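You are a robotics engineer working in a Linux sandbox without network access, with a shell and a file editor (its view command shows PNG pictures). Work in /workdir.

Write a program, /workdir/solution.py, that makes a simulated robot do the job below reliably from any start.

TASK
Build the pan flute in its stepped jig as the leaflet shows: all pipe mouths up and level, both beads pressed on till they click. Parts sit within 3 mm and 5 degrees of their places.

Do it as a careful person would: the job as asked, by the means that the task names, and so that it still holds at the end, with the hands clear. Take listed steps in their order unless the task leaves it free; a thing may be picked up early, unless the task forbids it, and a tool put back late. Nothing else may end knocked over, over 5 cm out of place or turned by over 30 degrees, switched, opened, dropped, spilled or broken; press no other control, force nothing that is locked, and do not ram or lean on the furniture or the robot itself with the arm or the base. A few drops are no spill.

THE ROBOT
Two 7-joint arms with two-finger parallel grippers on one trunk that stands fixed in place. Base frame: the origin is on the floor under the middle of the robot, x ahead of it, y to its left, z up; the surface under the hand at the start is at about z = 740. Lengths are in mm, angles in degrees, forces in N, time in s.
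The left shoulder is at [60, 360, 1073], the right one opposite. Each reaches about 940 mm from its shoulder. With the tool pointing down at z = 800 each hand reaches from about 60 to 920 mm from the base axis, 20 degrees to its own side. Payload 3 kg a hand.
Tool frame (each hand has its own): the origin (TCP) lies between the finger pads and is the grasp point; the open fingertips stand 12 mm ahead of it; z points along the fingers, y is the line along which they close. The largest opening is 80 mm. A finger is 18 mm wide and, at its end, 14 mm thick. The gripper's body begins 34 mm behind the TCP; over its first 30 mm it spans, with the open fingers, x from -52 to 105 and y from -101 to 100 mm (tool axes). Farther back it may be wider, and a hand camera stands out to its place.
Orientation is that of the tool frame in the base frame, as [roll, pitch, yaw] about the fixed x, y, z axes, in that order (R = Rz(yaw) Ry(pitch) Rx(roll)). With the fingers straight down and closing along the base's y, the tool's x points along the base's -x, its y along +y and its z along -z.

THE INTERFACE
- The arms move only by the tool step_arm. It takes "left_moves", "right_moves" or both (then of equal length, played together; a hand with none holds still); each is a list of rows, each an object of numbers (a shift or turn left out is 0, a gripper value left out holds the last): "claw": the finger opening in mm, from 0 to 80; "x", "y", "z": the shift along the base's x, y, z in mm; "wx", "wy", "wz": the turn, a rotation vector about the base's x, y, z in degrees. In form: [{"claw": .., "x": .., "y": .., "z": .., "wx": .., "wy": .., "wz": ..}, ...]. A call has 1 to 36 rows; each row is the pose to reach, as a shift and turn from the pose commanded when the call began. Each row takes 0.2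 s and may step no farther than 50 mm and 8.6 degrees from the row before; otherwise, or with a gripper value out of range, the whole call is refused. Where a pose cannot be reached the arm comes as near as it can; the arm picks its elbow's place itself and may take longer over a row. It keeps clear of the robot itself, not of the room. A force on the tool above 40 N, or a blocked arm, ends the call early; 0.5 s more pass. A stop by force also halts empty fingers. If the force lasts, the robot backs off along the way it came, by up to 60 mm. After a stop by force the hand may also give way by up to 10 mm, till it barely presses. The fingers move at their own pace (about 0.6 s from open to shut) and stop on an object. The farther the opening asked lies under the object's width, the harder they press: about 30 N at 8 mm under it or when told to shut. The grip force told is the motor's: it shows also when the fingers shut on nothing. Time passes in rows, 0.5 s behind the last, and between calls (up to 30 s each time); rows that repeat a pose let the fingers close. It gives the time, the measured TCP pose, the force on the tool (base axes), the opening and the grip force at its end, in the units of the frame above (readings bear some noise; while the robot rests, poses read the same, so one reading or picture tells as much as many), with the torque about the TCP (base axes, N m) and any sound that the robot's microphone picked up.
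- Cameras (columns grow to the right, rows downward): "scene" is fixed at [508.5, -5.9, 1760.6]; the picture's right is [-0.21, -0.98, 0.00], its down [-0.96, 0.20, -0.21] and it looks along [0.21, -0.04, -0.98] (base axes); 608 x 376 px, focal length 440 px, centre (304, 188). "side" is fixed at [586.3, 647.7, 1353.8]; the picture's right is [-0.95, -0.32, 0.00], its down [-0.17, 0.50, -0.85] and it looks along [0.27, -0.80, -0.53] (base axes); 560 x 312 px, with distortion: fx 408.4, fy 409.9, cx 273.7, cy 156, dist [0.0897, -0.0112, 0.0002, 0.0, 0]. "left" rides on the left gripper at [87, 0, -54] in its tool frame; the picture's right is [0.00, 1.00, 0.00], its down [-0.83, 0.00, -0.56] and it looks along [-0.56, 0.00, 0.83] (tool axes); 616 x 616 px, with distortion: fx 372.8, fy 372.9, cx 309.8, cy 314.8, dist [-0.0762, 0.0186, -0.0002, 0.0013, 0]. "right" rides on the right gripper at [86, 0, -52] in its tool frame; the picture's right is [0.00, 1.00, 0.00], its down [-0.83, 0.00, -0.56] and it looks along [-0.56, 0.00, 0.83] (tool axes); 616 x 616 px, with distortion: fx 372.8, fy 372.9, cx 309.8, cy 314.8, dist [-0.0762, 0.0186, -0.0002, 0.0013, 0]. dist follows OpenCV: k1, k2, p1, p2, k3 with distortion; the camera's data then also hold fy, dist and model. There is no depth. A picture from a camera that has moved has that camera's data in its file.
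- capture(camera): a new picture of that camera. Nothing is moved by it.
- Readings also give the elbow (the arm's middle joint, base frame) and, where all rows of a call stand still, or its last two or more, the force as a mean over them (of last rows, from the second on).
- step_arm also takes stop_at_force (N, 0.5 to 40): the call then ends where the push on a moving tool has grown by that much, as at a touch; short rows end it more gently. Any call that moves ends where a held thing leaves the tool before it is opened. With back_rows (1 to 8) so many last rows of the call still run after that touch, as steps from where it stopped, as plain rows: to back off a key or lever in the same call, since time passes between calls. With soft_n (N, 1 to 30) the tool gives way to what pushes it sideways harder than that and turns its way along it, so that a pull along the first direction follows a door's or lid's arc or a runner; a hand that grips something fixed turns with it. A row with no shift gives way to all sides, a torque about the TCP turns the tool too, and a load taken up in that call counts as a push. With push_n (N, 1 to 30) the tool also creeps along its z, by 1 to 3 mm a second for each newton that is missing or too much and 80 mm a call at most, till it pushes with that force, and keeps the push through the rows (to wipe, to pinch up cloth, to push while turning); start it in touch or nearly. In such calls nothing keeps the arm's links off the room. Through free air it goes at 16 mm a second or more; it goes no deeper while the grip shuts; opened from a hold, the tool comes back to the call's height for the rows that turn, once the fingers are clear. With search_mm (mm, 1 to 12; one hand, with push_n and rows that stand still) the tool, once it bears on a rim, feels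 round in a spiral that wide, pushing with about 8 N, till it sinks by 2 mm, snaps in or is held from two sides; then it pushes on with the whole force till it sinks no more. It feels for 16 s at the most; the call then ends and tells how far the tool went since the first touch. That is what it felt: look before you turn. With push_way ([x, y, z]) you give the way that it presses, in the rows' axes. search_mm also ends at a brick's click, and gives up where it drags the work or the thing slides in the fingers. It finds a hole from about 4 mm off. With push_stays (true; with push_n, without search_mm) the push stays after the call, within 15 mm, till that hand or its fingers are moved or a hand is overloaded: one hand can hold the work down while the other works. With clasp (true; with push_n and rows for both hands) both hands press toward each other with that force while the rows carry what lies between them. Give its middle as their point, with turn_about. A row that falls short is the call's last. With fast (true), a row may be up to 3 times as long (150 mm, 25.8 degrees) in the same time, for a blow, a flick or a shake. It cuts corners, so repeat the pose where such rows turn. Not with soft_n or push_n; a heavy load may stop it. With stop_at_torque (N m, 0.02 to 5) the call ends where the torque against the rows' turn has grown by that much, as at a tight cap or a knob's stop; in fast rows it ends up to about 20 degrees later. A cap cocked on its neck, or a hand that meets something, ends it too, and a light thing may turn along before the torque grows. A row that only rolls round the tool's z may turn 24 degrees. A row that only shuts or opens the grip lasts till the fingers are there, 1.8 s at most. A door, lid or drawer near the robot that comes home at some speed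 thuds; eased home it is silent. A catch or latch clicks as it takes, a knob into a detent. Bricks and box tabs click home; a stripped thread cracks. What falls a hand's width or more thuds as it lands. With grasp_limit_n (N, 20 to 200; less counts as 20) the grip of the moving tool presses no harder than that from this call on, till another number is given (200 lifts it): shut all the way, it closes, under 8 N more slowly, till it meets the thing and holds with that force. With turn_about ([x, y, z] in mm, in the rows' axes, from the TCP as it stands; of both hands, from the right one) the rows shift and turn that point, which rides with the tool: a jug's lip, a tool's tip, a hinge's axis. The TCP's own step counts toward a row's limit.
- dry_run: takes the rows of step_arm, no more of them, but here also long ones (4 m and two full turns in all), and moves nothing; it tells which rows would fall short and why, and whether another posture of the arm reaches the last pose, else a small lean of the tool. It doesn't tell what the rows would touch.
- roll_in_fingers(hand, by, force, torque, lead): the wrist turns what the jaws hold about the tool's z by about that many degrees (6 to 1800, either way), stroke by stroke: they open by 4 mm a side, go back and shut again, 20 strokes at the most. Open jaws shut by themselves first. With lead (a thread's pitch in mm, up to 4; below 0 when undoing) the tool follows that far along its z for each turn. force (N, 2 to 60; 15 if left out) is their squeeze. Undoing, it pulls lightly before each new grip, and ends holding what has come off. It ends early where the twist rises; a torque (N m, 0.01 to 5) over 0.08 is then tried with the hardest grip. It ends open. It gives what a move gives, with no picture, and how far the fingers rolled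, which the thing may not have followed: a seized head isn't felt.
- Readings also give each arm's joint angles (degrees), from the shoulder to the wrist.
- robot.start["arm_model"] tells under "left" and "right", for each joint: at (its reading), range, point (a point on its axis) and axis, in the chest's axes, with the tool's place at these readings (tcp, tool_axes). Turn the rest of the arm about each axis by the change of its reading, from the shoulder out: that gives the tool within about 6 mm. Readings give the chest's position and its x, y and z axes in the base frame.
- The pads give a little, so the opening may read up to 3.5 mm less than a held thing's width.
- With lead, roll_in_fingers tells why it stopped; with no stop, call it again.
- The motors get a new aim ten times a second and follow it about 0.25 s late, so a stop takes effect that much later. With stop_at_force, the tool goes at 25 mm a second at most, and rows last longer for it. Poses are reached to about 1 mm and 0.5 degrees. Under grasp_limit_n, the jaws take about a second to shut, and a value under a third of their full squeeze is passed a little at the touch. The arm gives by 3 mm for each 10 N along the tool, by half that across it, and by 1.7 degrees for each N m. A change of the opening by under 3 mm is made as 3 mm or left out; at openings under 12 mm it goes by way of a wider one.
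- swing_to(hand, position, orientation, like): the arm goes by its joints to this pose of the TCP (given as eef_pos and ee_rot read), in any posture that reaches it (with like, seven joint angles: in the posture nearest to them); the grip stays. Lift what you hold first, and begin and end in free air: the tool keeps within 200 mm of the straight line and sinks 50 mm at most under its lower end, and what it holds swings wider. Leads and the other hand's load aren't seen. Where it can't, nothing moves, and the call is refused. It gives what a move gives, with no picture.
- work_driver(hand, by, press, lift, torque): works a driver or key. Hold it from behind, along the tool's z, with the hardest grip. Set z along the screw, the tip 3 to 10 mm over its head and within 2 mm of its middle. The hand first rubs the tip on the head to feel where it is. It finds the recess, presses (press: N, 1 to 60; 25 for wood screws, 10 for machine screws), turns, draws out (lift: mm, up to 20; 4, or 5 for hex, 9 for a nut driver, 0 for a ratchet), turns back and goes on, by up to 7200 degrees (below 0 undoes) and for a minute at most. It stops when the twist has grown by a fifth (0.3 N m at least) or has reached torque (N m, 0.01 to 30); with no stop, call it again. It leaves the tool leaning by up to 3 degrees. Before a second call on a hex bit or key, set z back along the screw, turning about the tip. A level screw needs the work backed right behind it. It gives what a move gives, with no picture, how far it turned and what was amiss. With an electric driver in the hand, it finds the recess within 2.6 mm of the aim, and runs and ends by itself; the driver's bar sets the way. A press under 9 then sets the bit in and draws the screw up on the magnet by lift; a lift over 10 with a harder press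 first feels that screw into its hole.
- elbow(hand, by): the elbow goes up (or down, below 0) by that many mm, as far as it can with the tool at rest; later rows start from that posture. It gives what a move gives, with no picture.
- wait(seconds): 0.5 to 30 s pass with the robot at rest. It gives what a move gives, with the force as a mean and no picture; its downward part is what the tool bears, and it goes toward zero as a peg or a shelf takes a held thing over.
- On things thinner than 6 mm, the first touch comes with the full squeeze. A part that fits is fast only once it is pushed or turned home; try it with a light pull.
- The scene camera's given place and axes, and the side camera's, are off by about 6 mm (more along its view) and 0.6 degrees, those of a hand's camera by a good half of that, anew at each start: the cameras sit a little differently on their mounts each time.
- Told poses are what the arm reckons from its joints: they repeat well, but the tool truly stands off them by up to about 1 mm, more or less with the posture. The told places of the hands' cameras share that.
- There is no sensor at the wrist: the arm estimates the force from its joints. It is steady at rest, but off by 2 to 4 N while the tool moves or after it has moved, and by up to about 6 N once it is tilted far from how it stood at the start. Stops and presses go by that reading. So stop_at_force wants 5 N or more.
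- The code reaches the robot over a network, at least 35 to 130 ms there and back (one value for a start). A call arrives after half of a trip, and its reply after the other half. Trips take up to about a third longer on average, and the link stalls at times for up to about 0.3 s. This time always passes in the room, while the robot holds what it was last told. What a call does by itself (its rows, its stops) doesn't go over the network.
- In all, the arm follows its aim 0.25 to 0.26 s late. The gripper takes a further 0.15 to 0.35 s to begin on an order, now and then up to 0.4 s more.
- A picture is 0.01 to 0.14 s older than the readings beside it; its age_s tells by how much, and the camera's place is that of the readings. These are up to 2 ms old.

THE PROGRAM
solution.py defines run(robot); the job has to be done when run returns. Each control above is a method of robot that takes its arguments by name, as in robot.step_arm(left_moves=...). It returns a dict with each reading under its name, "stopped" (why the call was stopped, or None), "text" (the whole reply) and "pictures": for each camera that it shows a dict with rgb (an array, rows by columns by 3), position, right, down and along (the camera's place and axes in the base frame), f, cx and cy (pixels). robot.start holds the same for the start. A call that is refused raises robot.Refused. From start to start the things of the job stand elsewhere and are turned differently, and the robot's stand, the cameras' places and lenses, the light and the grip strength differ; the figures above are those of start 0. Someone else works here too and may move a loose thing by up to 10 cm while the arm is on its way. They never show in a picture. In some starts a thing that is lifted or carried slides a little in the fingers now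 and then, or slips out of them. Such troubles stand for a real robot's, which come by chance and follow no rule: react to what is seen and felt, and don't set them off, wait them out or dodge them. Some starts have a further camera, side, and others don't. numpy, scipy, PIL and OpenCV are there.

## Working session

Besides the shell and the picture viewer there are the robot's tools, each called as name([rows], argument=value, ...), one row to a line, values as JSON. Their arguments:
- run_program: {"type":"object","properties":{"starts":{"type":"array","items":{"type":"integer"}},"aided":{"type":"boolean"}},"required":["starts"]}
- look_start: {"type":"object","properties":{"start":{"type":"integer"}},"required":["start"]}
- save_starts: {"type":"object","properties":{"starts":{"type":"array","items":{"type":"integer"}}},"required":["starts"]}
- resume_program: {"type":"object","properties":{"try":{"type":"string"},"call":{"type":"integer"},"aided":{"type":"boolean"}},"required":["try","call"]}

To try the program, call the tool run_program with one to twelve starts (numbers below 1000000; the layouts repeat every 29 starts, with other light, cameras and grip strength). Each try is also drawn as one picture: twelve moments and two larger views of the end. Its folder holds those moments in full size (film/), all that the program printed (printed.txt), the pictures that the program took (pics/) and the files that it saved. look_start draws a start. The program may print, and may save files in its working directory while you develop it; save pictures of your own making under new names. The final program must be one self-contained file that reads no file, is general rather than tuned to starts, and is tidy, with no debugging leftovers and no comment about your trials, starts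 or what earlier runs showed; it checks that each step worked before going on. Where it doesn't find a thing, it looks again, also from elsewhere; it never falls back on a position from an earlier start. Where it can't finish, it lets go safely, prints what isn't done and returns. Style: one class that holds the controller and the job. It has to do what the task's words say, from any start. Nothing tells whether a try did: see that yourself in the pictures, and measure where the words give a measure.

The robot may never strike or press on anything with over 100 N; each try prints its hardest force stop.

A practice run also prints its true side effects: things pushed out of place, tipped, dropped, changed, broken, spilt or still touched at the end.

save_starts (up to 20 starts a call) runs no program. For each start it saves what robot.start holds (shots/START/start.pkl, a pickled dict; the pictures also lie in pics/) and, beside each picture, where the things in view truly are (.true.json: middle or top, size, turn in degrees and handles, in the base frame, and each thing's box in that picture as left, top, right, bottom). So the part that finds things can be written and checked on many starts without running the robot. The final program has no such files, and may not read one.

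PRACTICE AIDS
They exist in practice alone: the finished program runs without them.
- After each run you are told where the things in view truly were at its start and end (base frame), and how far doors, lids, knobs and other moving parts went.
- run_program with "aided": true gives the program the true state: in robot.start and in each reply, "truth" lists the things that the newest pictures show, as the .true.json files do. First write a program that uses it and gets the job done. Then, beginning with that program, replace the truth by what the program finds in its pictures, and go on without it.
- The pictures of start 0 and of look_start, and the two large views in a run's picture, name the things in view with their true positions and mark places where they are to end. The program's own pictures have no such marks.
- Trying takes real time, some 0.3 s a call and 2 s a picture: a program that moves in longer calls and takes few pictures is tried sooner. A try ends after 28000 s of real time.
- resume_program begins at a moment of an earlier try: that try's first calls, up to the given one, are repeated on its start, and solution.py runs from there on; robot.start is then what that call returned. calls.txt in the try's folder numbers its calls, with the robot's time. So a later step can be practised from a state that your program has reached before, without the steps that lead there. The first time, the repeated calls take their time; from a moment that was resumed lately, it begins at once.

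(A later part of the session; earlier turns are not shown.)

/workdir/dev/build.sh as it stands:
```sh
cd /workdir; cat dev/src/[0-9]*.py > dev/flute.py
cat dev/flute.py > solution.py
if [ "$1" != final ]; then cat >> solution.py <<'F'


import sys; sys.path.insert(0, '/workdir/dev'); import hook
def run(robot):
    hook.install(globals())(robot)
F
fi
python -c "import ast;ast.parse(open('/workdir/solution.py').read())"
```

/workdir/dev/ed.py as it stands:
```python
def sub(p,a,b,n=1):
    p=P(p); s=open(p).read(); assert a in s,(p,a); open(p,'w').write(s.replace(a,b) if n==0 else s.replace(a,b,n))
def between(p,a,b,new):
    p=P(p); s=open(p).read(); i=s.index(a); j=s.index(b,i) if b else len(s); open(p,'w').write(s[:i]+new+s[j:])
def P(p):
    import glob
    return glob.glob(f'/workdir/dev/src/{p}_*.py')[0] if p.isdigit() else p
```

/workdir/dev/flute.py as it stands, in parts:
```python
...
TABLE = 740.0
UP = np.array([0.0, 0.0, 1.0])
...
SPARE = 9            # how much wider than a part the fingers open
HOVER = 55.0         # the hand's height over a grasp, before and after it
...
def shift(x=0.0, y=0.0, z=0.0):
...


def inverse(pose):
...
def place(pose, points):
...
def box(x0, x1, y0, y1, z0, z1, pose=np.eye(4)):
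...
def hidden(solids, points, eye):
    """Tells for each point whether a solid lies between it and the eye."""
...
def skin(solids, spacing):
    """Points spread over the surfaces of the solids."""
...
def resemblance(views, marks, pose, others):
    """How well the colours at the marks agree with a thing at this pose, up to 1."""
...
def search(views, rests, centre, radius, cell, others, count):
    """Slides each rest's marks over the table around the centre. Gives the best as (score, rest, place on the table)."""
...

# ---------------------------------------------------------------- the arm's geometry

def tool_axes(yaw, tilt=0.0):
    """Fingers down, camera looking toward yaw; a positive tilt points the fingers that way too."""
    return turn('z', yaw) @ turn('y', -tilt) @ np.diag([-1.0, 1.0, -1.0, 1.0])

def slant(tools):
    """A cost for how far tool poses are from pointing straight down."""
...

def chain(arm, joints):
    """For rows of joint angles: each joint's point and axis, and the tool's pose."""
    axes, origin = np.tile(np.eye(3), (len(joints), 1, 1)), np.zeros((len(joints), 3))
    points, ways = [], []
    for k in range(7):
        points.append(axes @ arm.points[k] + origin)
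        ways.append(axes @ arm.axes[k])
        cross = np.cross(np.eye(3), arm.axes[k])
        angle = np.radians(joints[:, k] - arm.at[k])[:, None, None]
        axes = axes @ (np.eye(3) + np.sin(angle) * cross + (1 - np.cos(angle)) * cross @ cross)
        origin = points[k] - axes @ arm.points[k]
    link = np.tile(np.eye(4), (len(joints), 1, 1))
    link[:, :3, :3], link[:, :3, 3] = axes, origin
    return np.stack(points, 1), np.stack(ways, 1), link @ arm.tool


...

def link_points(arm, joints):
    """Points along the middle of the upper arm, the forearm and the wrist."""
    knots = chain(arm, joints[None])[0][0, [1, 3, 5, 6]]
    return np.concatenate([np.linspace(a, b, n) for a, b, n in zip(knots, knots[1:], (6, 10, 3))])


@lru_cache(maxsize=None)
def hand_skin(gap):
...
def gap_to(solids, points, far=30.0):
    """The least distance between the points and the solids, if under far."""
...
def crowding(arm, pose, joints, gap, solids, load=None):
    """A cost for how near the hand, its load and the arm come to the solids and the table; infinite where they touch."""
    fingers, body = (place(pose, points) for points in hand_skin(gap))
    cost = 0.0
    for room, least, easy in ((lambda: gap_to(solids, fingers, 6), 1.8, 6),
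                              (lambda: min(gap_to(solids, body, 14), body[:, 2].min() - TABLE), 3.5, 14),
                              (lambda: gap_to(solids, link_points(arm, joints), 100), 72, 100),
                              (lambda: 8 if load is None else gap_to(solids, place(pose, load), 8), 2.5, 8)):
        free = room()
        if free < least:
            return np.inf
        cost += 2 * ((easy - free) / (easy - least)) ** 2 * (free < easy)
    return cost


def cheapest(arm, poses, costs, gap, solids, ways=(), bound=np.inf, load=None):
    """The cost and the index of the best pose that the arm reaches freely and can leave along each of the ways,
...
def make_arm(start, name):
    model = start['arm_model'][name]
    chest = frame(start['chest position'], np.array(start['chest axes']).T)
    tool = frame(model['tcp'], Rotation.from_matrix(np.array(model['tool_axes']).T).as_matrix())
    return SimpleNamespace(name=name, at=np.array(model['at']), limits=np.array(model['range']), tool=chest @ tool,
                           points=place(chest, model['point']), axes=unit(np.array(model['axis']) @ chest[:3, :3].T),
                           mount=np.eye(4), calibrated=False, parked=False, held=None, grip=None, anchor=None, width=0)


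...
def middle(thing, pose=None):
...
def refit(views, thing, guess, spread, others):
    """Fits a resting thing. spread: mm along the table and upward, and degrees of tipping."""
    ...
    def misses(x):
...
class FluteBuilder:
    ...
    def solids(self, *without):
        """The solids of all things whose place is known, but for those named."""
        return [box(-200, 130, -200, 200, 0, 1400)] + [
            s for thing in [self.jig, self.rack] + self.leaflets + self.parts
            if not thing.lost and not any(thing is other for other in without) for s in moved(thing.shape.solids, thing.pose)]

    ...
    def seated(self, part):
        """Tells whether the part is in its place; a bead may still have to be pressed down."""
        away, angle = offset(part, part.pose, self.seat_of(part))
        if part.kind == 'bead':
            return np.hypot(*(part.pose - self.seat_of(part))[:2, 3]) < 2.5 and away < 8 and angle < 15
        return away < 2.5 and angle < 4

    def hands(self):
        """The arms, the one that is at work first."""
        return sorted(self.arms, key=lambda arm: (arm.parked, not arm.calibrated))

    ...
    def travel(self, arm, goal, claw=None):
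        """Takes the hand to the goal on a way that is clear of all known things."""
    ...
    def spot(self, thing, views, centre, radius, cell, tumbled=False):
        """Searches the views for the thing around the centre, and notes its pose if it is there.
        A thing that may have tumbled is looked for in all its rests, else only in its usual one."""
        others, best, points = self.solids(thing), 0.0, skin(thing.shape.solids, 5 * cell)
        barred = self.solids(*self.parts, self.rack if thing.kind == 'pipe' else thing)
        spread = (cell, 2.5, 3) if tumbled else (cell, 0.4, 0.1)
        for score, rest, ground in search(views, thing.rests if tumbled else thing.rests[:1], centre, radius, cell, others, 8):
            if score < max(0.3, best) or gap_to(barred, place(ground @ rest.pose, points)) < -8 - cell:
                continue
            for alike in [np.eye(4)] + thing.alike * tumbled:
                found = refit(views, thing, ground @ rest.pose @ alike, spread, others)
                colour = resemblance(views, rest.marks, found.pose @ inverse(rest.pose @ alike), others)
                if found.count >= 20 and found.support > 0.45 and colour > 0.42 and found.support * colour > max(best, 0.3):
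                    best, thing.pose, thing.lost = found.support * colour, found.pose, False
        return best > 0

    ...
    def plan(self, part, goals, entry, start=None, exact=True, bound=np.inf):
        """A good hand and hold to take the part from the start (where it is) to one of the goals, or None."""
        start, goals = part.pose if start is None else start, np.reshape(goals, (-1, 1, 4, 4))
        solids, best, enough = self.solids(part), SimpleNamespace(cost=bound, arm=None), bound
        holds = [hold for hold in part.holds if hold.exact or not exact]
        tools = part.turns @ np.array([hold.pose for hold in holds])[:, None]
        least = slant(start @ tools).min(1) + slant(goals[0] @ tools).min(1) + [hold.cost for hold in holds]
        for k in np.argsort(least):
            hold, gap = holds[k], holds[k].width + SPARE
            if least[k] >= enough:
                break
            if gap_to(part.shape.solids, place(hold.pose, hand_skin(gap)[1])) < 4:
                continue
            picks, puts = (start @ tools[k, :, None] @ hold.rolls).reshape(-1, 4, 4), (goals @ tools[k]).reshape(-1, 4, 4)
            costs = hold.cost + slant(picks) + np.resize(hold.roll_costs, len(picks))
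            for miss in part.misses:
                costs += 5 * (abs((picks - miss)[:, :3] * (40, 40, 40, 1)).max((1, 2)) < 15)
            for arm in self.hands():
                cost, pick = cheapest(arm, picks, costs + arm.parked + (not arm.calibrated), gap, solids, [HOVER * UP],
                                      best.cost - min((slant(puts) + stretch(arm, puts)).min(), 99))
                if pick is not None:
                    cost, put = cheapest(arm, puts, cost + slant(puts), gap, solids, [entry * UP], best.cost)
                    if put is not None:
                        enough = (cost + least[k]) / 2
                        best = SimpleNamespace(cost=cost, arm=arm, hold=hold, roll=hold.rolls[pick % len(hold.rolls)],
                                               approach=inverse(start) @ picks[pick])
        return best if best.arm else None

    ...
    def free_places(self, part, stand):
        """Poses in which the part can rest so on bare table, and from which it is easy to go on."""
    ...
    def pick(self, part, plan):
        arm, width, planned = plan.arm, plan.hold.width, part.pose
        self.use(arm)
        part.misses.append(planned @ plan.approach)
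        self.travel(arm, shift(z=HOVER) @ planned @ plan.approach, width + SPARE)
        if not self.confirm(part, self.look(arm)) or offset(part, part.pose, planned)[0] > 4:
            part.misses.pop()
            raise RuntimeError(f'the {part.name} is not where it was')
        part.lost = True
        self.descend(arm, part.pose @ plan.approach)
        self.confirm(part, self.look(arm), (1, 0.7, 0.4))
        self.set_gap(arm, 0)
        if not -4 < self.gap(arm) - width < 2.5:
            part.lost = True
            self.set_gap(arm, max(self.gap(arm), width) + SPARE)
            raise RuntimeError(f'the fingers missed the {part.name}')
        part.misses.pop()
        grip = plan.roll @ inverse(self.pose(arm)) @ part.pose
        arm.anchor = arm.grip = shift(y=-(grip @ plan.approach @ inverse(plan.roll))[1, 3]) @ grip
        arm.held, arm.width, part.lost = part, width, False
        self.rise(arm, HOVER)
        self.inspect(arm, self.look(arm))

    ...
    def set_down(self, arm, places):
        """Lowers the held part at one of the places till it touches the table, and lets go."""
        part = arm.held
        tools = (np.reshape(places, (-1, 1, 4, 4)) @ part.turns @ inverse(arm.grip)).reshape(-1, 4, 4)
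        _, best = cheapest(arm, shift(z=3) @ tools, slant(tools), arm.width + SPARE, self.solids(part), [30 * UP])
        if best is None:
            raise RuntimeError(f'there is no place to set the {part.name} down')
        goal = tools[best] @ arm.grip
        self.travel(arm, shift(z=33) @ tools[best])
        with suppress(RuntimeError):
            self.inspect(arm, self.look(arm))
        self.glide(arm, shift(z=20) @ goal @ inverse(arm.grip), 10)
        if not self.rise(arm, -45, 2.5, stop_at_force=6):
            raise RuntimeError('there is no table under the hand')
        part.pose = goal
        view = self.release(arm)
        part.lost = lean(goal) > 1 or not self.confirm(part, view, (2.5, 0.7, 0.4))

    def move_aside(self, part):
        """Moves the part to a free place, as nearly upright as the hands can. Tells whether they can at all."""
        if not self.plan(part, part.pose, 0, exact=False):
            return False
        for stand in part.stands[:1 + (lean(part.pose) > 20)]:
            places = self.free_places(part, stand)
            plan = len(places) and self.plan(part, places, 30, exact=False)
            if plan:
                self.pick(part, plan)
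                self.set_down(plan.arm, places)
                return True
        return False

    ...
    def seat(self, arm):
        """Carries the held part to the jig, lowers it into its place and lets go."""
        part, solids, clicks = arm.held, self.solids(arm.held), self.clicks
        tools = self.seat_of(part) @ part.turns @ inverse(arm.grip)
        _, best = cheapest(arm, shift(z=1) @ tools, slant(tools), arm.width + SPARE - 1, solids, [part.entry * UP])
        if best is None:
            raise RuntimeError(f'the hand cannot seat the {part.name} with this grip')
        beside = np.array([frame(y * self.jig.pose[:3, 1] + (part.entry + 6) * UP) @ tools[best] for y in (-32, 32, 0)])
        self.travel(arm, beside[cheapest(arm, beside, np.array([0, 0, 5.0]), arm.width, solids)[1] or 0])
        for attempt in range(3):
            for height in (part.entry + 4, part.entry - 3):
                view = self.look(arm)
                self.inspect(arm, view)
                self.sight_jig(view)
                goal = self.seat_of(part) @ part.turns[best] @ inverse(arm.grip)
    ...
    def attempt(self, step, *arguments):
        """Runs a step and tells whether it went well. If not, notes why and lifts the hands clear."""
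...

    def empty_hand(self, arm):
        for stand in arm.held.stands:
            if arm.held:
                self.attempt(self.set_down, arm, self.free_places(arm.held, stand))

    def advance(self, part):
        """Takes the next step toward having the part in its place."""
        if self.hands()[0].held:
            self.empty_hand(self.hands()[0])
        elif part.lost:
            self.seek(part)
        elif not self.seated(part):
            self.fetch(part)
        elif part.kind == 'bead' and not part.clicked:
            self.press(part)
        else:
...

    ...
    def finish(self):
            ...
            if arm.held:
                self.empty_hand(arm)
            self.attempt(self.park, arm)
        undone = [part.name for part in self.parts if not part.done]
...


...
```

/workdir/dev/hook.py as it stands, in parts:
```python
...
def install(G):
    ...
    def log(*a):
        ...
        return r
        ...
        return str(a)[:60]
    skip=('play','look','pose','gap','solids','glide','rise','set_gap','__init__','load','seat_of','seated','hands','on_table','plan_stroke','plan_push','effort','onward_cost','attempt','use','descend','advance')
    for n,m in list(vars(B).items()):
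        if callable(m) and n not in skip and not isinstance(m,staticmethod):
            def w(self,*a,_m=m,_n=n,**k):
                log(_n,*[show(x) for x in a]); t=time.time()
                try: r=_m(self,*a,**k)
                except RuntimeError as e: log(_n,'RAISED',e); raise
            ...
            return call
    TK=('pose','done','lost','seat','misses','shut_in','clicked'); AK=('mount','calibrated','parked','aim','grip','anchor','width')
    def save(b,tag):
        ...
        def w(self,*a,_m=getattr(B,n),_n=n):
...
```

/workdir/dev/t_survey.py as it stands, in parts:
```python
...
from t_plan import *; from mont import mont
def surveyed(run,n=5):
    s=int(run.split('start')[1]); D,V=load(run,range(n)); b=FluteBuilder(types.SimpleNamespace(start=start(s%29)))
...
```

```bash
cd /workdir; python - <<'E'
import sys; sys.path.insert(0,'dev')
from ed import sub, between
between('50','def link_points','@lru_cache','''def link_gap(arm, joints, solids):
    """The least distance from the middle of the arm's links to the solids. The arm minds the trunk by itself."""
    knots = chain(arm, joints[None])[0][0, [1, 3, 5, 6]]
    points = np.concatenate([np.linspace(a, b, n) for a, b, n in zip(knots, knots[1:], (6, 10, 3))])
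    return gap_to([s for s in solids if s is not TRUNK], points, 100)


''')
sub('50','gap_to(solids, link_points(arm, joints), 100)','link_gap(arm, joints, solids)',0)
sub('50',"# ---------------------------------------------------------------- the arm's geometry\n","# ---------------------------------------------------------------- the arm's geometry\n\nTRUNK = box(-200, 130, -200, 200, 0, 1400)\n\n")
sub('50',"def chain(arm",'''def staleness(tools, misses):
    """A cost for tool poses that are like ones that have gone wrong."""
    return sum(5 * (abs((tools - miss)[:, :3] * (40, 40, 40, 1)).max((1, 2)) < 15) for miss in misses)


def chain(arm''')
sub('70',"return [box(-200, 130, -200, 200, 0, 1400)] + [","return [TRUNK] + [")
between('70',"            costs = hold.cost + slant(picks)","            for arm in self.hands():\n                cost, pick",'''            costs = hold.cost + slant(picks) + np.resize(hold.roll_costs, len(picks)) + staleness(picks, part.misses)
            pads, eyes = (picks @ shift(z=6))[:, :3, 3].mean(0), (picks @ self.arms[0].camera)[:, :3, 3]
            costs += 2.5 * hidden(solids, eyes + HOVER * UP, pads) + 1.5 * hidden(solids, eyes, pads)
''')
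between('70',"        others, best, points = self.solids(thing), 0.0","    def survey",'''        others, best = self.solids(thing), 0.0
        spread = (cell, 2.5, 3) if tumbled else (cell, 0.4, 0.1)
        for score, rest, ground in search(views, thing.rests if tumbled else thing.rests[:1], centre, radius, cell, others, 8):
            for alike in [np.eye(4)] + thing.alike * tumbled if score > max(0.3, best) else ():
                if self.possible(thing, ground @ rest.pose @ alike, 8 + cell):
                    found = refit(views, thing, ground @ rest.pose @ alike, spread, others)
                    colour = resemblance(views, rest.marks, found.pose @ inverse(rest.pose @ alike), others)
                    if (found.count >= 20 and found.support > 0.45 and colour > 0.42 and found.support * colour > max(best, 0.3)
                            and self.possible(thing, found.pose, 4 + cell / 2)):
                        best, thing.pose, thing.lost = found.support * colour, found.pose, False
        return best > 0

''')
sub('70',"    def hands(self):",'''    def possible(self, thing, pose, slack):
        """Tells whether the thing can be at this pose without reaching into the table, a fixture or its like."""
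        points = place(pose, skin(thing.shape.solids, 12.0))
        fixtures = self.solids(*self.parts, self.rack if thing.kind == 'pipe' else thing)
        twins = [middle(part) for part in self.parts if part.kind == thing.kind and part is not thing and not part.lost]
        return (points[:, 2].min() > TABLE - slack and gap_to(fixtures, points) > -slack - 6 * (thing.kind == 'pipe')
                and all(np.linalg.norm(middle(thing, pose) - twin) > 13 for twin in twins))

    def hands(self):''')
between('70',"        _, best = cheapest(arm, shift(z=3) @ tools, slant(tools), arm.width + SPARE, self.solids(part), [30 * UP])","        with suppress(RuntimeError):\n            self.inspect",'''        _, best = cheapest(arm, shift(z=3) @ tools, slant(tools) + staleness(tools, part.misses), arm.width + SPARE,
                           self.solids(part), [part.entry * UP])
        if best is None:
            raise RuntimeError(f'there is no place to set the {part.name} down')
        part.misses.append(tools[best])
        goal = tools[best] @ arm.grip
        self.travel(arm, shift(z=40) @ tools[best])
''')
sub('70',"        part.pose = goal\n","        part.misses.pop()\n        part.pose = goal\n")
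sub('70',"[part.entry * UP])\n        if best is None:\n            raise RuntimeError(f'there is no place","[40 * UP])\n        if best is None:\n            raise RuntimeError(f'there is no place")
sub('70',"self.plan(part, places, 30, exact=False)","self.plan(part, places, 40, exact=False)")
between('70',"    def empty_hand","    def advance",'''    def empty_hand(self, arm):
        """Sets the held part down on a free place, or else where it came from."""
        part = arm.held
        for places in [self.free_places(part, stand) for stand in part.stands] + [arm.origin]:
            if arm.held and len(places):
                self.attempt(self.set_down, arm, places)
        if arm.held:
            raise self.trouble

''')
sub('70',"arm.held, arm.width, part.lost = part, width, False","arm.held, arm.width, arm.origin, part.lost = part, width, part.pose, False")
sub('50',"grip=None, anchor=None, width=0)","grip=None, anchor=None,\n                           origin=None, width=0)")
sub('70',"                self.empty_hand(arm)\n            self.attempt(self.park","                self.attempt(self.empty_hand, arm)\n            self.attempt(self.park")
sub('70',"< 2.5 and away < 8 and","< 2.5 and away < 6.5 and")
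sub('/workdir/dev/hook.py',"'anchor','width')","'anchor','width','origin')")
sub('/workdir/dev/hook.py',"'descend','advance')","'descend','advance','possible')")
sub('/workdir/dev/hook.py',"        def w(self,*a,_m=m,_n=n,**k):\n                log(","        def w(self,*a,_m=m,_n=n,**k):\n                if _n=='plan' and len(a)>3: return _m(self,*a,**k)\n                log(")
E
sh dev/build.sh; grep -n "link_points" dev/*.py | head -3; export OMP_NUM_THREADS=1 OPENBLAS_NUM_THREADS=1; (python dev/t_survey.py v/a.png 008_start29 008_start33 008_start37 008_start41 013_start105 2>&1 | cut -c1-250 &  python dev/t_dry.py v/b.png 17 4 8 27 2>&1 | cut -c1-400; wait)
```

```text
17 peg:3r+0 red:1r+16 ora:1r-0 yel:2r+16 gre:1r-0 tea:1r+8 blu:1r-0 pur:1r+8 upp:1r-0 fir:5r-0 sec:1r-0 OK 2
4 peg:4r+0w7(5s) ->[24,-145]lean0/6 peg:0r-0 red:0r+0 ora:1r-0 yel:1r-0 gre:1r+8 tea:1r+0 blu:1r+0 pur:1r-0 upp:2l-0 fir:2l+0 sec:1l+0 OK 6
8 peg:9r-16w7(4s) ->[-45,-155]lean0/8 peg:0r+0 red:2l+8 ora:2r+0 yel:3r-32 gre:1r-0 tea:2r+16 blu:1r-0 pur:1r+16 upp:1r-0 fir:4r+8 sec:2r+0 OK 6
27 sec:6r-8(4s) ->[250,-185]lean0/16 peg:0r-0 red:1r+8 ora:1r-0 yel:1r+8 gre:1r+0 tea:1r-0 blu:1r-0 pur:1r-0 upp:1r-0 fir:1r-0 sec:1r+0 OK 5
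008_start29 0 0 0.2 0.8 0.3 0.3 0.4 0.4 0.1 0.2 0.4 1.3 0.4 0.8 8
008_start33 4 0 0.1 0.8 0.3 0.3 0.2 0.5 0.2 0.2 0.3 0.3 0.4 0.4 9
008_start37 8 0 0.6 0.9 0.9 0.4 1.1 0.9 0.4 0.3 0.7 1.0 0.3 0.5 9
008_start41 12 0 0.4 1.0 0.5 0.7 0.7 0.7 0.4 0.4 0.7 1.2 0.3 0.5 8
013_start105 18 0 0.2 0.9 0.3 0.4 0.6 0.4 0.3 0.2 0.4 0.9 0.6 0.7 8
```

run_program(starts=[107,104,4,8,27,3])

```text
start 107: the program ran to its end; ended at 360 s after 228 calls; force stops 0; side effects: none; picture: runs/018_start107/film.png
truly, at the start (base frame, mm): pegged flute bar middle [654.0, -268.0, 767.0], turned -2.0 degrees; upper flute bar middle [701.0, -169.0, 747.0], turned 4.0 degrees; flute pipe middle [785.0, 198.0, 812.0], turned -90.0 degrees; flute pipe middle [635.0, 198.0, 805.0], turned -90.0 degrees; flute pipe middle [760.0, 242.0, 798.0], turned -90.0 degrees; flute pipe middle [660.0, 242.0, 795.0], turned -90.0 degrees; flute pipe middle [735.0, 198.0, 790.0], turned -90.0 degrees; flute pipe middle [685.0, 198.0, 785.0], turned -90.0 degrees; flute pipe middle [710.0, 242.0, 780.0], turned -90.0 degrees; locking bead middle [664.0, 120.0, 749.0], turned 74.0 degrees; locking bead middle [632.0, -8.0, 749.0], turned 120.0 degrees; teal gift box left front ear middle [613.0, 436.0, 741.0], turned to -0.0 degrees (shut 90.0, open 0.0); teal gift box inner wall middle [715.0, 379.0, 741.0], turned to -0.0 degrees (shut 90.0, open 0.0); teal gift box wall top middle [715.0, 407.0, 741.0], turned to -0.0 degrees (shut 90.0, open 0.0); teal gift box front wall middle [715.0, 436.0, 741.0], turned to -0.0 degrees (shut 90.0, open 0.0); teal gift box left side middle [613.0, 533.0, 741.0], turned to -0.0 degrees (shut 90.0, open 0.0)
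truly, at the end (base frame, mm): pegged flute bar middle [766.0, 15.0, 859.0], turned 90.0 degrees; upper flute bar middle [766.0, 15.0, 869.0], turned 90.0 degrees; flute pipe middle [765.0, 78.0, 828.0], turned -101.0 degrees; flute pipe middle [765.0, 57.0, 835.0], turned -111.0 degrees; flute pipe middle [765.0, 36.0, 842.0], turned -122.0 degrees; flute pipe middle [765.0, 15.0, 845.0], turned -112.0 degrees; flute pipe middle [765.0, -6.0, 850.0], turned -119.0 degrees; flute pipe middle [765.0, -27.0, 855.0], turned -120.0 degrees; flute pipe middle [765.0, -48.0, 860.0], turned -131.0 degrees; locking bead middle [766.0, 105.0, 885.0], turned 23.0 degrees; locking bead middle [766.0, -75.0, 885.0], turned 93.0 degrees
truly, parts that move: teal gift box left front ear turns from 90 (shut) to 0 (open) degrees: -0 at the start, -0 to -0 on the way, -0 at the end; teal gift box inner wall turns from 90 (shut) to 0 (open) degrees: -0 at the start, -0 to -0 on the way, -0 at the end; teal gift box wall top turns from 90 (shut) to 0 (open) degrees: -0 at the start, -0 to -0 on the way, -0 at the end; teal gift box front wall turns from 90 (shut) to 0 (open) degrees: -0 at the start, -0 to -0 on the way, -0 at the end; teal gift box left side turns from 90 (shut) to 0 (open) degrees: -0 at the start, -0 to -0 on the way, -0 at the end; teal gift box right front ear turns from 90 (shut) to 0 (open) degrees: -0 at the start, -0 to -0 on the way, -0 at the end
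The pan flute is built.
real 563 clock 359.7 clicks 2

start 104: the program ran to its end; ended at 374 s after 239 calls; force stops 0; side effects: none; picture: runs/018_start104/film.png
truly, at the start (base frame, mm): pegged flute bar middle [726.0, -305.0, 767.0], turned 11.0 degrees; upper flute bar middle [770.0, -398.0, 747.0], turned -3.0 degrees; flute pipe middle [785.0, 48.0, 812.0], turned -90.0 degrees; flute pipe middle [635.0, 48.0, 805.0], turned -90.0 degrees; flute pipe middle [760.0, 92.0, 798.0], turned -90.0 degrees; flute pipe middle [660.0, 92.0, 795.0], turned -90.0 degrees; flute pipe middle [735.0, 48.0, 790.0], turned -90.0 degrees; flute pipe middle [685.0, 48.0, 785.0], turned -90.0 degrees; flute pipe middle [710.0, 92.0, 780.0], turned -90.0 degrees; locking bead middle [809.0, 128.0, 749.0], turned -161.0 degrees; locking bead middle [603.0, -221.0, 749.0], turned 88.0 degrees; teal gift box left front ear middle [613.0, 286.0, 741.0], turned to -0.0 degrees (shut 90.0, open 0.0); teal gift box inner wall middle [715.0, 228.0, 741.0], turned to -0.0 degrees (shut 90.0, open 0.0); teal gift box wall top middle [715.0, 257.0, 741.0], turned to -0.0 degrees (shut 90.0, open 0.0); teal gift box front wall middle [715.0, 286.0, 741.0], turned to -0.0 degrees (shut 90.0, open 0.0); teal gift box left side middle [613.0, 383.0, 741.0], turned to -0.0 degrees (shut 90.0, open 0.0)
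truly, at the end (base frame, mm): pegged flute bar middle [765.0, -135.0, 859.0], turned -90.0 degrees; upper flute bar middle [766.0, -134.0, 869.0], turned 90.0 degrees; flute pipe middle [766.0, -72.0, 828.0], turned -71.0 degrees; flute pipe middle [766.0, -93.0, 835.0], turned -89.0 degrees; flute pipe middle [766.0, -114.0, 842.0], turned -39.0 degrees; flute pipe middle [766.0, -135.0, 845.0], turned -89.0 degrees; flute pipe middle [765.0, -156.0, 850.0], turned 2.0 degrees; flute pipe middle [765.0, -177.0, 855.0], turned -89.0 degrees; flute pipe middle [765.0, -198.0, 860.0], turned -71.0 degrees; locking bead middle [766.0, -45.0, 885.0], turned -139.0 degrees; locking bead middle [765.0, -225.0, 885.0], turned 92.0 degrees
truly, parts that move: teal gift box left front ear turns from 90 (shut) to 0 (open) degrees: -0 at the start, -0 to -0 on the way, -0 at the end; teal gift box inner wall turns from 90 (shut) to 0 (open) degrees: -0 at the start, -0 to -0 on the way, -0 at the end; teal gift box wall top turns from 90 (shut) to 0 (open) degrees: -0 at the start, -0 to -0 on the way, -0 at the end; teal gift box front wall turns from 90 (shut) to 0 (open) degrees: -0 at the start, -0 to -0 on the way, -0 at the end; teal gift box left side turns from 90 (shut) to 0 (open) degrees: -0 at the start, -0 to -0 on the way, -0 at the end; teal gift box right front ear turns from 90 (shut) to 0 (open) degrees: -0 at the start, -0 to -0 on the way, -0 at the end
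TROUBLE t=323 n=211 second bead : the hand met something on its way down
seek t=324..343 second bead
The pan flute is built.
real 611 clock 374.4 clicks 2

start 4: the program ran to its end; ended at 423 s after 263 calls; force stops 0; side effects: none; picture: runs/018_start4/film.png
truly, at the start (base frame, mm): pegged flute bar middle [359.0, -63.0, 767.0], turned -93.0 degrees; upper flute bar middle [271.0, -44.0, 747.0], turned -91.0 degrees; flute pipe middle [698.0, -85.0, 812.0], turned -180.0 degrees; flute pipe middle [698.0, 65.0, 805.0], turned 180.0 degrees; flute pipe middle [742.0, -60.0, 798.0], turned 180.0 degrees; flute pipe middle [742.0, 40.0, 795.0], turned 180.0 degrees; flute pipe middle [698.0, -35.0, 790.0], turned 180.0 degrees; flute pipe middle [698.0, 15.0, 785.0], turned 180.0 degrees; flute pipe middle [742.0, -10.0, 780.0], turned 180.0 degrees; locking bead middle [390.0, 86.0, 749.0], turned -65.0 degrees; locking bead middle [595.0, 80.0, 749.0], turned -51.0 degrees; leaflet middle [495.0, -327.0, 873.0], turned 172.0 degrees
truly, at the end (base frame, mm): pegged flute bar middle [516.0, -65.0, 859.0], turned -180.0 degrees; upper flute bar middle [515.0, -66.0, 869.0], turned -180.0 degrees; flute pipe middle [578.0, -65.0, 827.0], turned 169.0 degrees; flute pipe middle [557.0, -66.0, 835.0], turned 111.0 degrees; flute pipe middle [536.0, -66.0, 842.0], turned 111.0 degrees; flute pipe middle [515.0, -65.0, 845.0], turned 110.0 degrees; flute pipe middle [495.0, -65.0, 850.0], turned 122.0 degrees; flute pipe middle [473.0, -65.0, 855.0], turned 111.0 degrees; flute pipe middle [453.0, -65.0, 860.0], turned 120.0 degrees; locking bead middle [426.0, -66.0, 885.0], turned -120.0 degrees; locking bead middle [606.0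, -65.0, 885.0], turned -127.0 degrees; leaflet middle [495.0, -327.0, 873.0], turned 172.0 degrees
truly, parts that move: teal gift box inner wall turns from 90 (shut) to 0 (open) degrees: -0 at the start, -0 to -0 on the way, -0 at the end; teal gift box wall top turns from 90 (shut) to 0 (open) degrees: -0 at the start, -0 to -0 on the way, -0 at the end; teal gift box left front ear turns from 90 (shut) to 0 (open) degrees: -0 at the start, -0 to -0 on the way, -0 at the end; teal gift box front wall turns from 90 (shut) to 0 (open) degrees: -0 at the start, -0 to -0 on the way, -0 at the end; teal gift box right front ear turns from 90 (shut) to 0 (open) degrees: -0 at the start, -0 to -0 on the way, -0 at the end
move_aside t=25..61 pegged bar
TROUBLE t=150 n=89 yellow pipe : the yellow pipe slipped out of the fingers
seek t=151..171 yellow pipe
TROUBLE t=181 n=105 yellow pipe : the yellow pipe slipped out of the fingers
seek t=183..203 yellow pipe
The pan flute is built.
real 675 clock 423.4 clicks 2

start 8: the program ran to its end; ended at 374 s after 231 calls; force stops 0; side effects: none; picture: runs/018_start8/film.png
truly, at the start (base frame, mm): pegged flute bar middle [847.0, -71.0, 767.0], turned 103.0 degrees; upper flute bar middle [714.0, -293.0, 747.0], turned -42.0 degrees; flute pipe middle [785.0, 98.0, 812.0], turned -90.0 degrees; flute pipe middle [635.0, 98.0, 805.0], turned -90.0 degrees; flute pipe middle [760.0, 142.0, 798.0], turned -90.0 degrees; flute pipe middle [660.0, 142.0, 795.0], turned -90.0 degrees; flute pipe middle [735.0, 98.0, 790.0], turned -90.0 degrees; flute pipe middle [685.0, 98.0, 785.0], turned -90.0 degrees; flute pipe middle [710.0, 142.0, 780.0], turned -90.0 degrees; locking bead middle [688.0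, -149.0, 749.0], turned 124.0 degrees; locking bead middle [602.0, -143.0, 749.0], turned 112.0 degrees; teal gift box left front ear middle [613.0, 336.0, 741.0], turned to -0.0 degrees (shut 90.0, open 0.0); teal gift box left side middle [613.0, 433.0, 741.0], turned to -0.0 degrees (shut 90.0, open 0.0); teal gift box inner wall middle [715.0, 278.0, 741.0], turned to -0.0 degrees (shut 90.0, open 0.0); teal gift box wall top middle [715.0, 307.0, 741.0], turned to -0.0 degrees (shut 90.0, open 0.0); teal gift box front wall middle [715.0, 336.0, 741.0], turned to -0.0 degrees (shut 90.0, open 0.0)
truly, at the end (base frame, mm): pegged flute bar middle [766.0, -85.0, 859.0], turned 90.0 degrees; upper flute bar middle [766.0, -85.0, 869.0], turned 90.0 degrees; flute pipe middle [765.0, -22.0, 828.0], turned -61.0 degrees; flute pipe middle [766.0, -42.0, 835.0], turned -100.0 degrees; flute pipe middle [766.0, -64.0, 842.0], turned -20.0 degrees; flute pipe middle [766.0, -84.0, 845.0], turned -100.0 degrees; flute pipe middle [766.0, -106.0, 850.0], turned 0.0 degrees; flute pipe middle [766.0, -127.0, 855.0], turned -79.0 degrees; flute pipe middle [765.0, -148.0, 860.0], turned -51.0 degrees; locking bead middle [766.0, -175.0, 885.0], turned 152.0 degrees; locking bead middle [766.0, 5.0, 885.0], turned 118.0 degrees
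truly, parts that move: teal gift box left front ear turns from 90 (shut) to 0 (open) degrees: -0 at the start, -0 to -0 on the way, -0 at the end; teal gift box left side turns from 90 (shut) to 0 (open) degrees: -0 at the start, -0 to -0 on the way, -0 at the end; teal gift box inner wall turns from 90 (shut) to 0 (open) degrees: -0 at the start, -0 to -0 on the way, -0 at the end; teal gift box wall top turns from 90 (shut) to 0 (open) degrees: -0 at the start, -0 to -0 on the way, -0 at the end; teal gift box front wall turns from 90 (shut) to 0 (open) degrees: -0 at the start, -0 to -0 on the way, -0 at the end; teal gift box right front ear turns from 90 (shut) to 0 (open) degrees: -0 at the start, -0 to -0 on the way, -0 at the end
move_aside t=26..64 pegged bar
The pan flute is built.
real 616 clock 373.6 clicks 2

start 27: the program ran to its end; ended at 347 s after 230 calls; force stops 0; side effects: none; picture: runs/018_start27/film.png
truly, at the start (base frame, mm): pegged flute bar middle [591.0, -210.0, 767.0], turned 103.0 degrees; upper flute bar middle [672.0, -406.0, 747.0], turned -21.0 degrees; flute pipe middle [785.0, -2.0, 812.0], turned -90.0 degrees; flute pipe middle [635.0, -2.0, 805.0], turned -90.0 degrees; flute pipe middle [760.0, 42.0, 798.0], turned -90.0 degrees; flute pipe middle [660.0, 42.0, 795.0], turned -90.0 degrees; flute pipe middle [735.0, -2.0, 790.0], turned -90.0 degrees; flute pipe middle [685.0, -2.0, 785.0], turned -90.0 degrees; flute pipe middle [710.0, 42.0, 780.0], turned -90.0 degrees; locking bead middle [851.0, -159.0, 749.0], turned 80.0 degrees; locking bead middle [617.0, -64.0, 749.0], turned 12.0 degrees; teal gift box left front ear middle [613.0, 236.0, 741.0], turned to -0.0 degrees (shut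 90.0, open 0.0); teal gift box left side middle [613.0, 333.0, 741.0], turned to -0.0 degrees (shut 90.0, open 0.0); teal gift box wall top middle [715.0, 207.0, 741.0], turned to -0.0 degrees (shut 90.0, open 0.0); teal gift box front wall middle [715.0, 236.0, 741.0], turned to -0.0 degrees (shut 90.0, open 0.0); teal gift box inner wall middle [715.0, 178.0, 741.0], turned to -0.0 degrees (shut 90.0, open 0.0)
truly, at the end (base frame, mm): pegged flute bar middle [765.0, -185.0, 859.0], turned 90.0 degrees; upper flute bar middle [766.0, -185.0, 869.0], turned 90.0 degrees; flute pipe middle [765.0, -122.0, 828.0], turned -61.0 degrees; flute pipe middle [765.0, -144.0, 835.0], turned -89.0 degrees; flute pipe middle [765.0, -164.0, 842.0], turned -40.0 degrees; flute pipe middle [765.0, -185.0, 845.0], turned -88.0 degrees; flute pipe middle [766.0, -207.0, 850.0], turned -81.0 degrees; flute pipe middle [765.0, -227.0, 855.0], turned -89.0 degrees; flute pipe middle [766.0, -248.0, 860.0], turned -89.0 degrees; locking bead middle [765.0, -275.0, 885.0], turned -51.0 degrees; locking bead middle [766.0, -95.0, 885.0], turned 12.0 degrees
truly, parts that move: teal gift box left front ear turns from 90 (shut) to 0 (open) degrees: -0 at the start, -0 to -0 on the way, -0 at the end; teal gift box left side turns from 90 (shut) to 0 (open) degrees: -0 at the start, -0 to -0 on the way, -0 at the end; teal gift box wall top turns from 90 (shut) to 0 (open) degrees: -0 at the start, -0 to -0 on the way, -0 at the end; teal gift box front wall turns from 90 (shut) to 0 (open) degrees: -0 at the start, -0 to -0 on the way, -0 at the end; teal gift box inner wall turns from 90 (shut) to 0 (open) degrees: -0 at the start, -0 to -0 on the way, -0 at the end; teal gift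 box right front ear turns from 90 (shut) to 0 (open) degrees: -0 at the start, -0 to -0 on the way, -0 at the end
move_aside t=24..64 first bead
The pan flute is built.
real 590 clock 346.9 clicks 2

start 3: the program ran to its end; ended at 637 s after 309 calls; force stops 0; side effects: none; picture: runs/018_start3/film.png
truly, at the start (base frame, mm): pegged flute bar middle [626.0, 35.0, 767.0], turned -36.0 degrees; upper flute bar middle [745.0, -251.0, 747.0], turned 161.0 degrees; flute pipe middle [785.0, 148.0, 812.0], turned -90.0 degrees; flute pipe middle [635.0, 148.0, 805.0], turned -90.0 degrees; flute pipe middle [760.0, 192.0, 798.0], turned -90.0 degrees; flute pipe middle [660.0, 192.0, 795.0], turned -90.0 degrees; flute pipe middle [735.0, 148.0, 790.0], turned -90.0 degrees; flute pipe middle [685.0, 148.0, 785.0], turned -90.0 degrees; flute pipe middle [710.0, 192.0, 780.0], turned -90.0 degrees; locking bead middle [816.0, 98.0, 749.0], turned -89.0 degrees; locking bead middle [837.0, -61.0, 749.0], turned 9.0 degrees; teal gift box left front ear middle [613.0, 386.0, 741.0], turned to -0.0 degrees (shut 90.0, open 0.0); teal gift box left side middle [613.0, 483.0, 741.0], turned to -0.0 degrees (shut 90.0, open 0.0); teal gift box inner wall middle [715.0, 328.0, 741.0], turned to -0.0 degrees (shut 90.0, open 0.0); teal gift box wall top middle [715.0, 357.0, 741.0], turned to -0.0 degrees (shut 90.0, open 0.0); teal gift box front wall middle [715.0, 386.0, 741.0], turned to -0.0 degrees (shut 90.0, open 0.0)
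truly, at the end (base frame, mm): pegged flute bar middle [766.0, -35.0, 859.0], turned 90.0 degrees; upper flute bar middle [766.0, -35.0, 869.0], turned -90.0 degrees; flute pipe middle [766.0, 28.0, 828.0], turned -84.0 degrees; flute pipe middle [765.0, 7.0, 835.0], turned -130.0 degrees; flute pipe middle [765.0, -14.0, 841.0], turned -120.0 degrees; flute pipe middle [766.0, -35.0, 845.0], turned -149.0 degrees; flute pipe middle [766.0, -56.0, 850.0], turned -91.0 degrees; flute pipe middle [766.0, -77.0, 855.0], turned -20.0 degrees; flute pipe middle [766.0, -98.0, 860.0], turned -31.0 degrees; locking bead middle [816.0, 98.0, 749.0], turned -89.0 degrees; locking bead middle [877.0, 91.0, 749.0], turned -88.0 degrees
truly, parts that move: teal gift box left front ear turns from 90 (shut) to 0 (open) degrees: -0 at the start, -0 to -0 on the way, -0 at the end; teal gift box left side turns from 90 (shut) to 0 (open) degrees: -0 at the start, -0 to -0 on the way, -0 at the end; teal gift box inner wall turns from 90 (shut) to 0 (open) degrees: -0 at the start, -0 to -0 on the way, -0 at the end; teal gift box wall top turns from 90 (shut) to 0 (open) degrees: -0 at the start, -0 to -0 on the way, -0 at the end; teal gift box front wall turns from 90 (shut) to 0 (open) degrees: -0 at the start, -0 to -0 on the way, -0 at the end; teal gift box right front ear turns from 90 (shut) to 0 (open) degrees: -0 at the start, -0 to -0 on the way, -0 at the end
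seek t=160..208 first bead
seek t=226..244 first bead
seek t=276..284 first bead
rake t=88..284 left first bead
TROUBLE t=499 n=267 first bead : no hand can take the first bead from where it lies
seek t=502..510 first bead
TROUBLE t=510 n=272 first bead : no hand can take the first bead from where it lies
seek t=510..523 first bead
TROUBLE t=523 n=276 first bead : no hand can take the first bead from where it lies
seek t=523..536 first bead
TROUBLE t=536 n=280 first bead : no hand can take the first bead from where it lies
seek t=536..549 first bead
TROUBLE t=549 n=284 first bead : no hand can take the first bead from where it lies
seek t=549..562 first bead
TROUBLE t=562 n=288 first bead : no hand can take the first bead from where it lies
TROUBLE t=562 n=288 second bead : no hand can take the second bead from where it lies
seek t=562..575 second bead
TROUBLE t=575 n=292 second bead : no hand can take the second bead from where it lies
seek t=575..588 second bead
TROUBLE t=588 n=296 second bead : no hand can take the second bead from where it lies
seek t=588..601 second bead
TROUBLE t=601 n=300 second bead : no hand can take the second bead from where it lies
seek t=601..615 second bead
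TROUBLE t=615 n=304 second bead : no hand can take the second bead from where it lies
seek t=615..628 second bead
TROUBLE t=628 n=308 second bead : no hand can take the second bead from where it lies
Not in place: first bead, second bead (no hand can take the second bead from where it lies).
real 1071 clock 637.3 clicks 0
```

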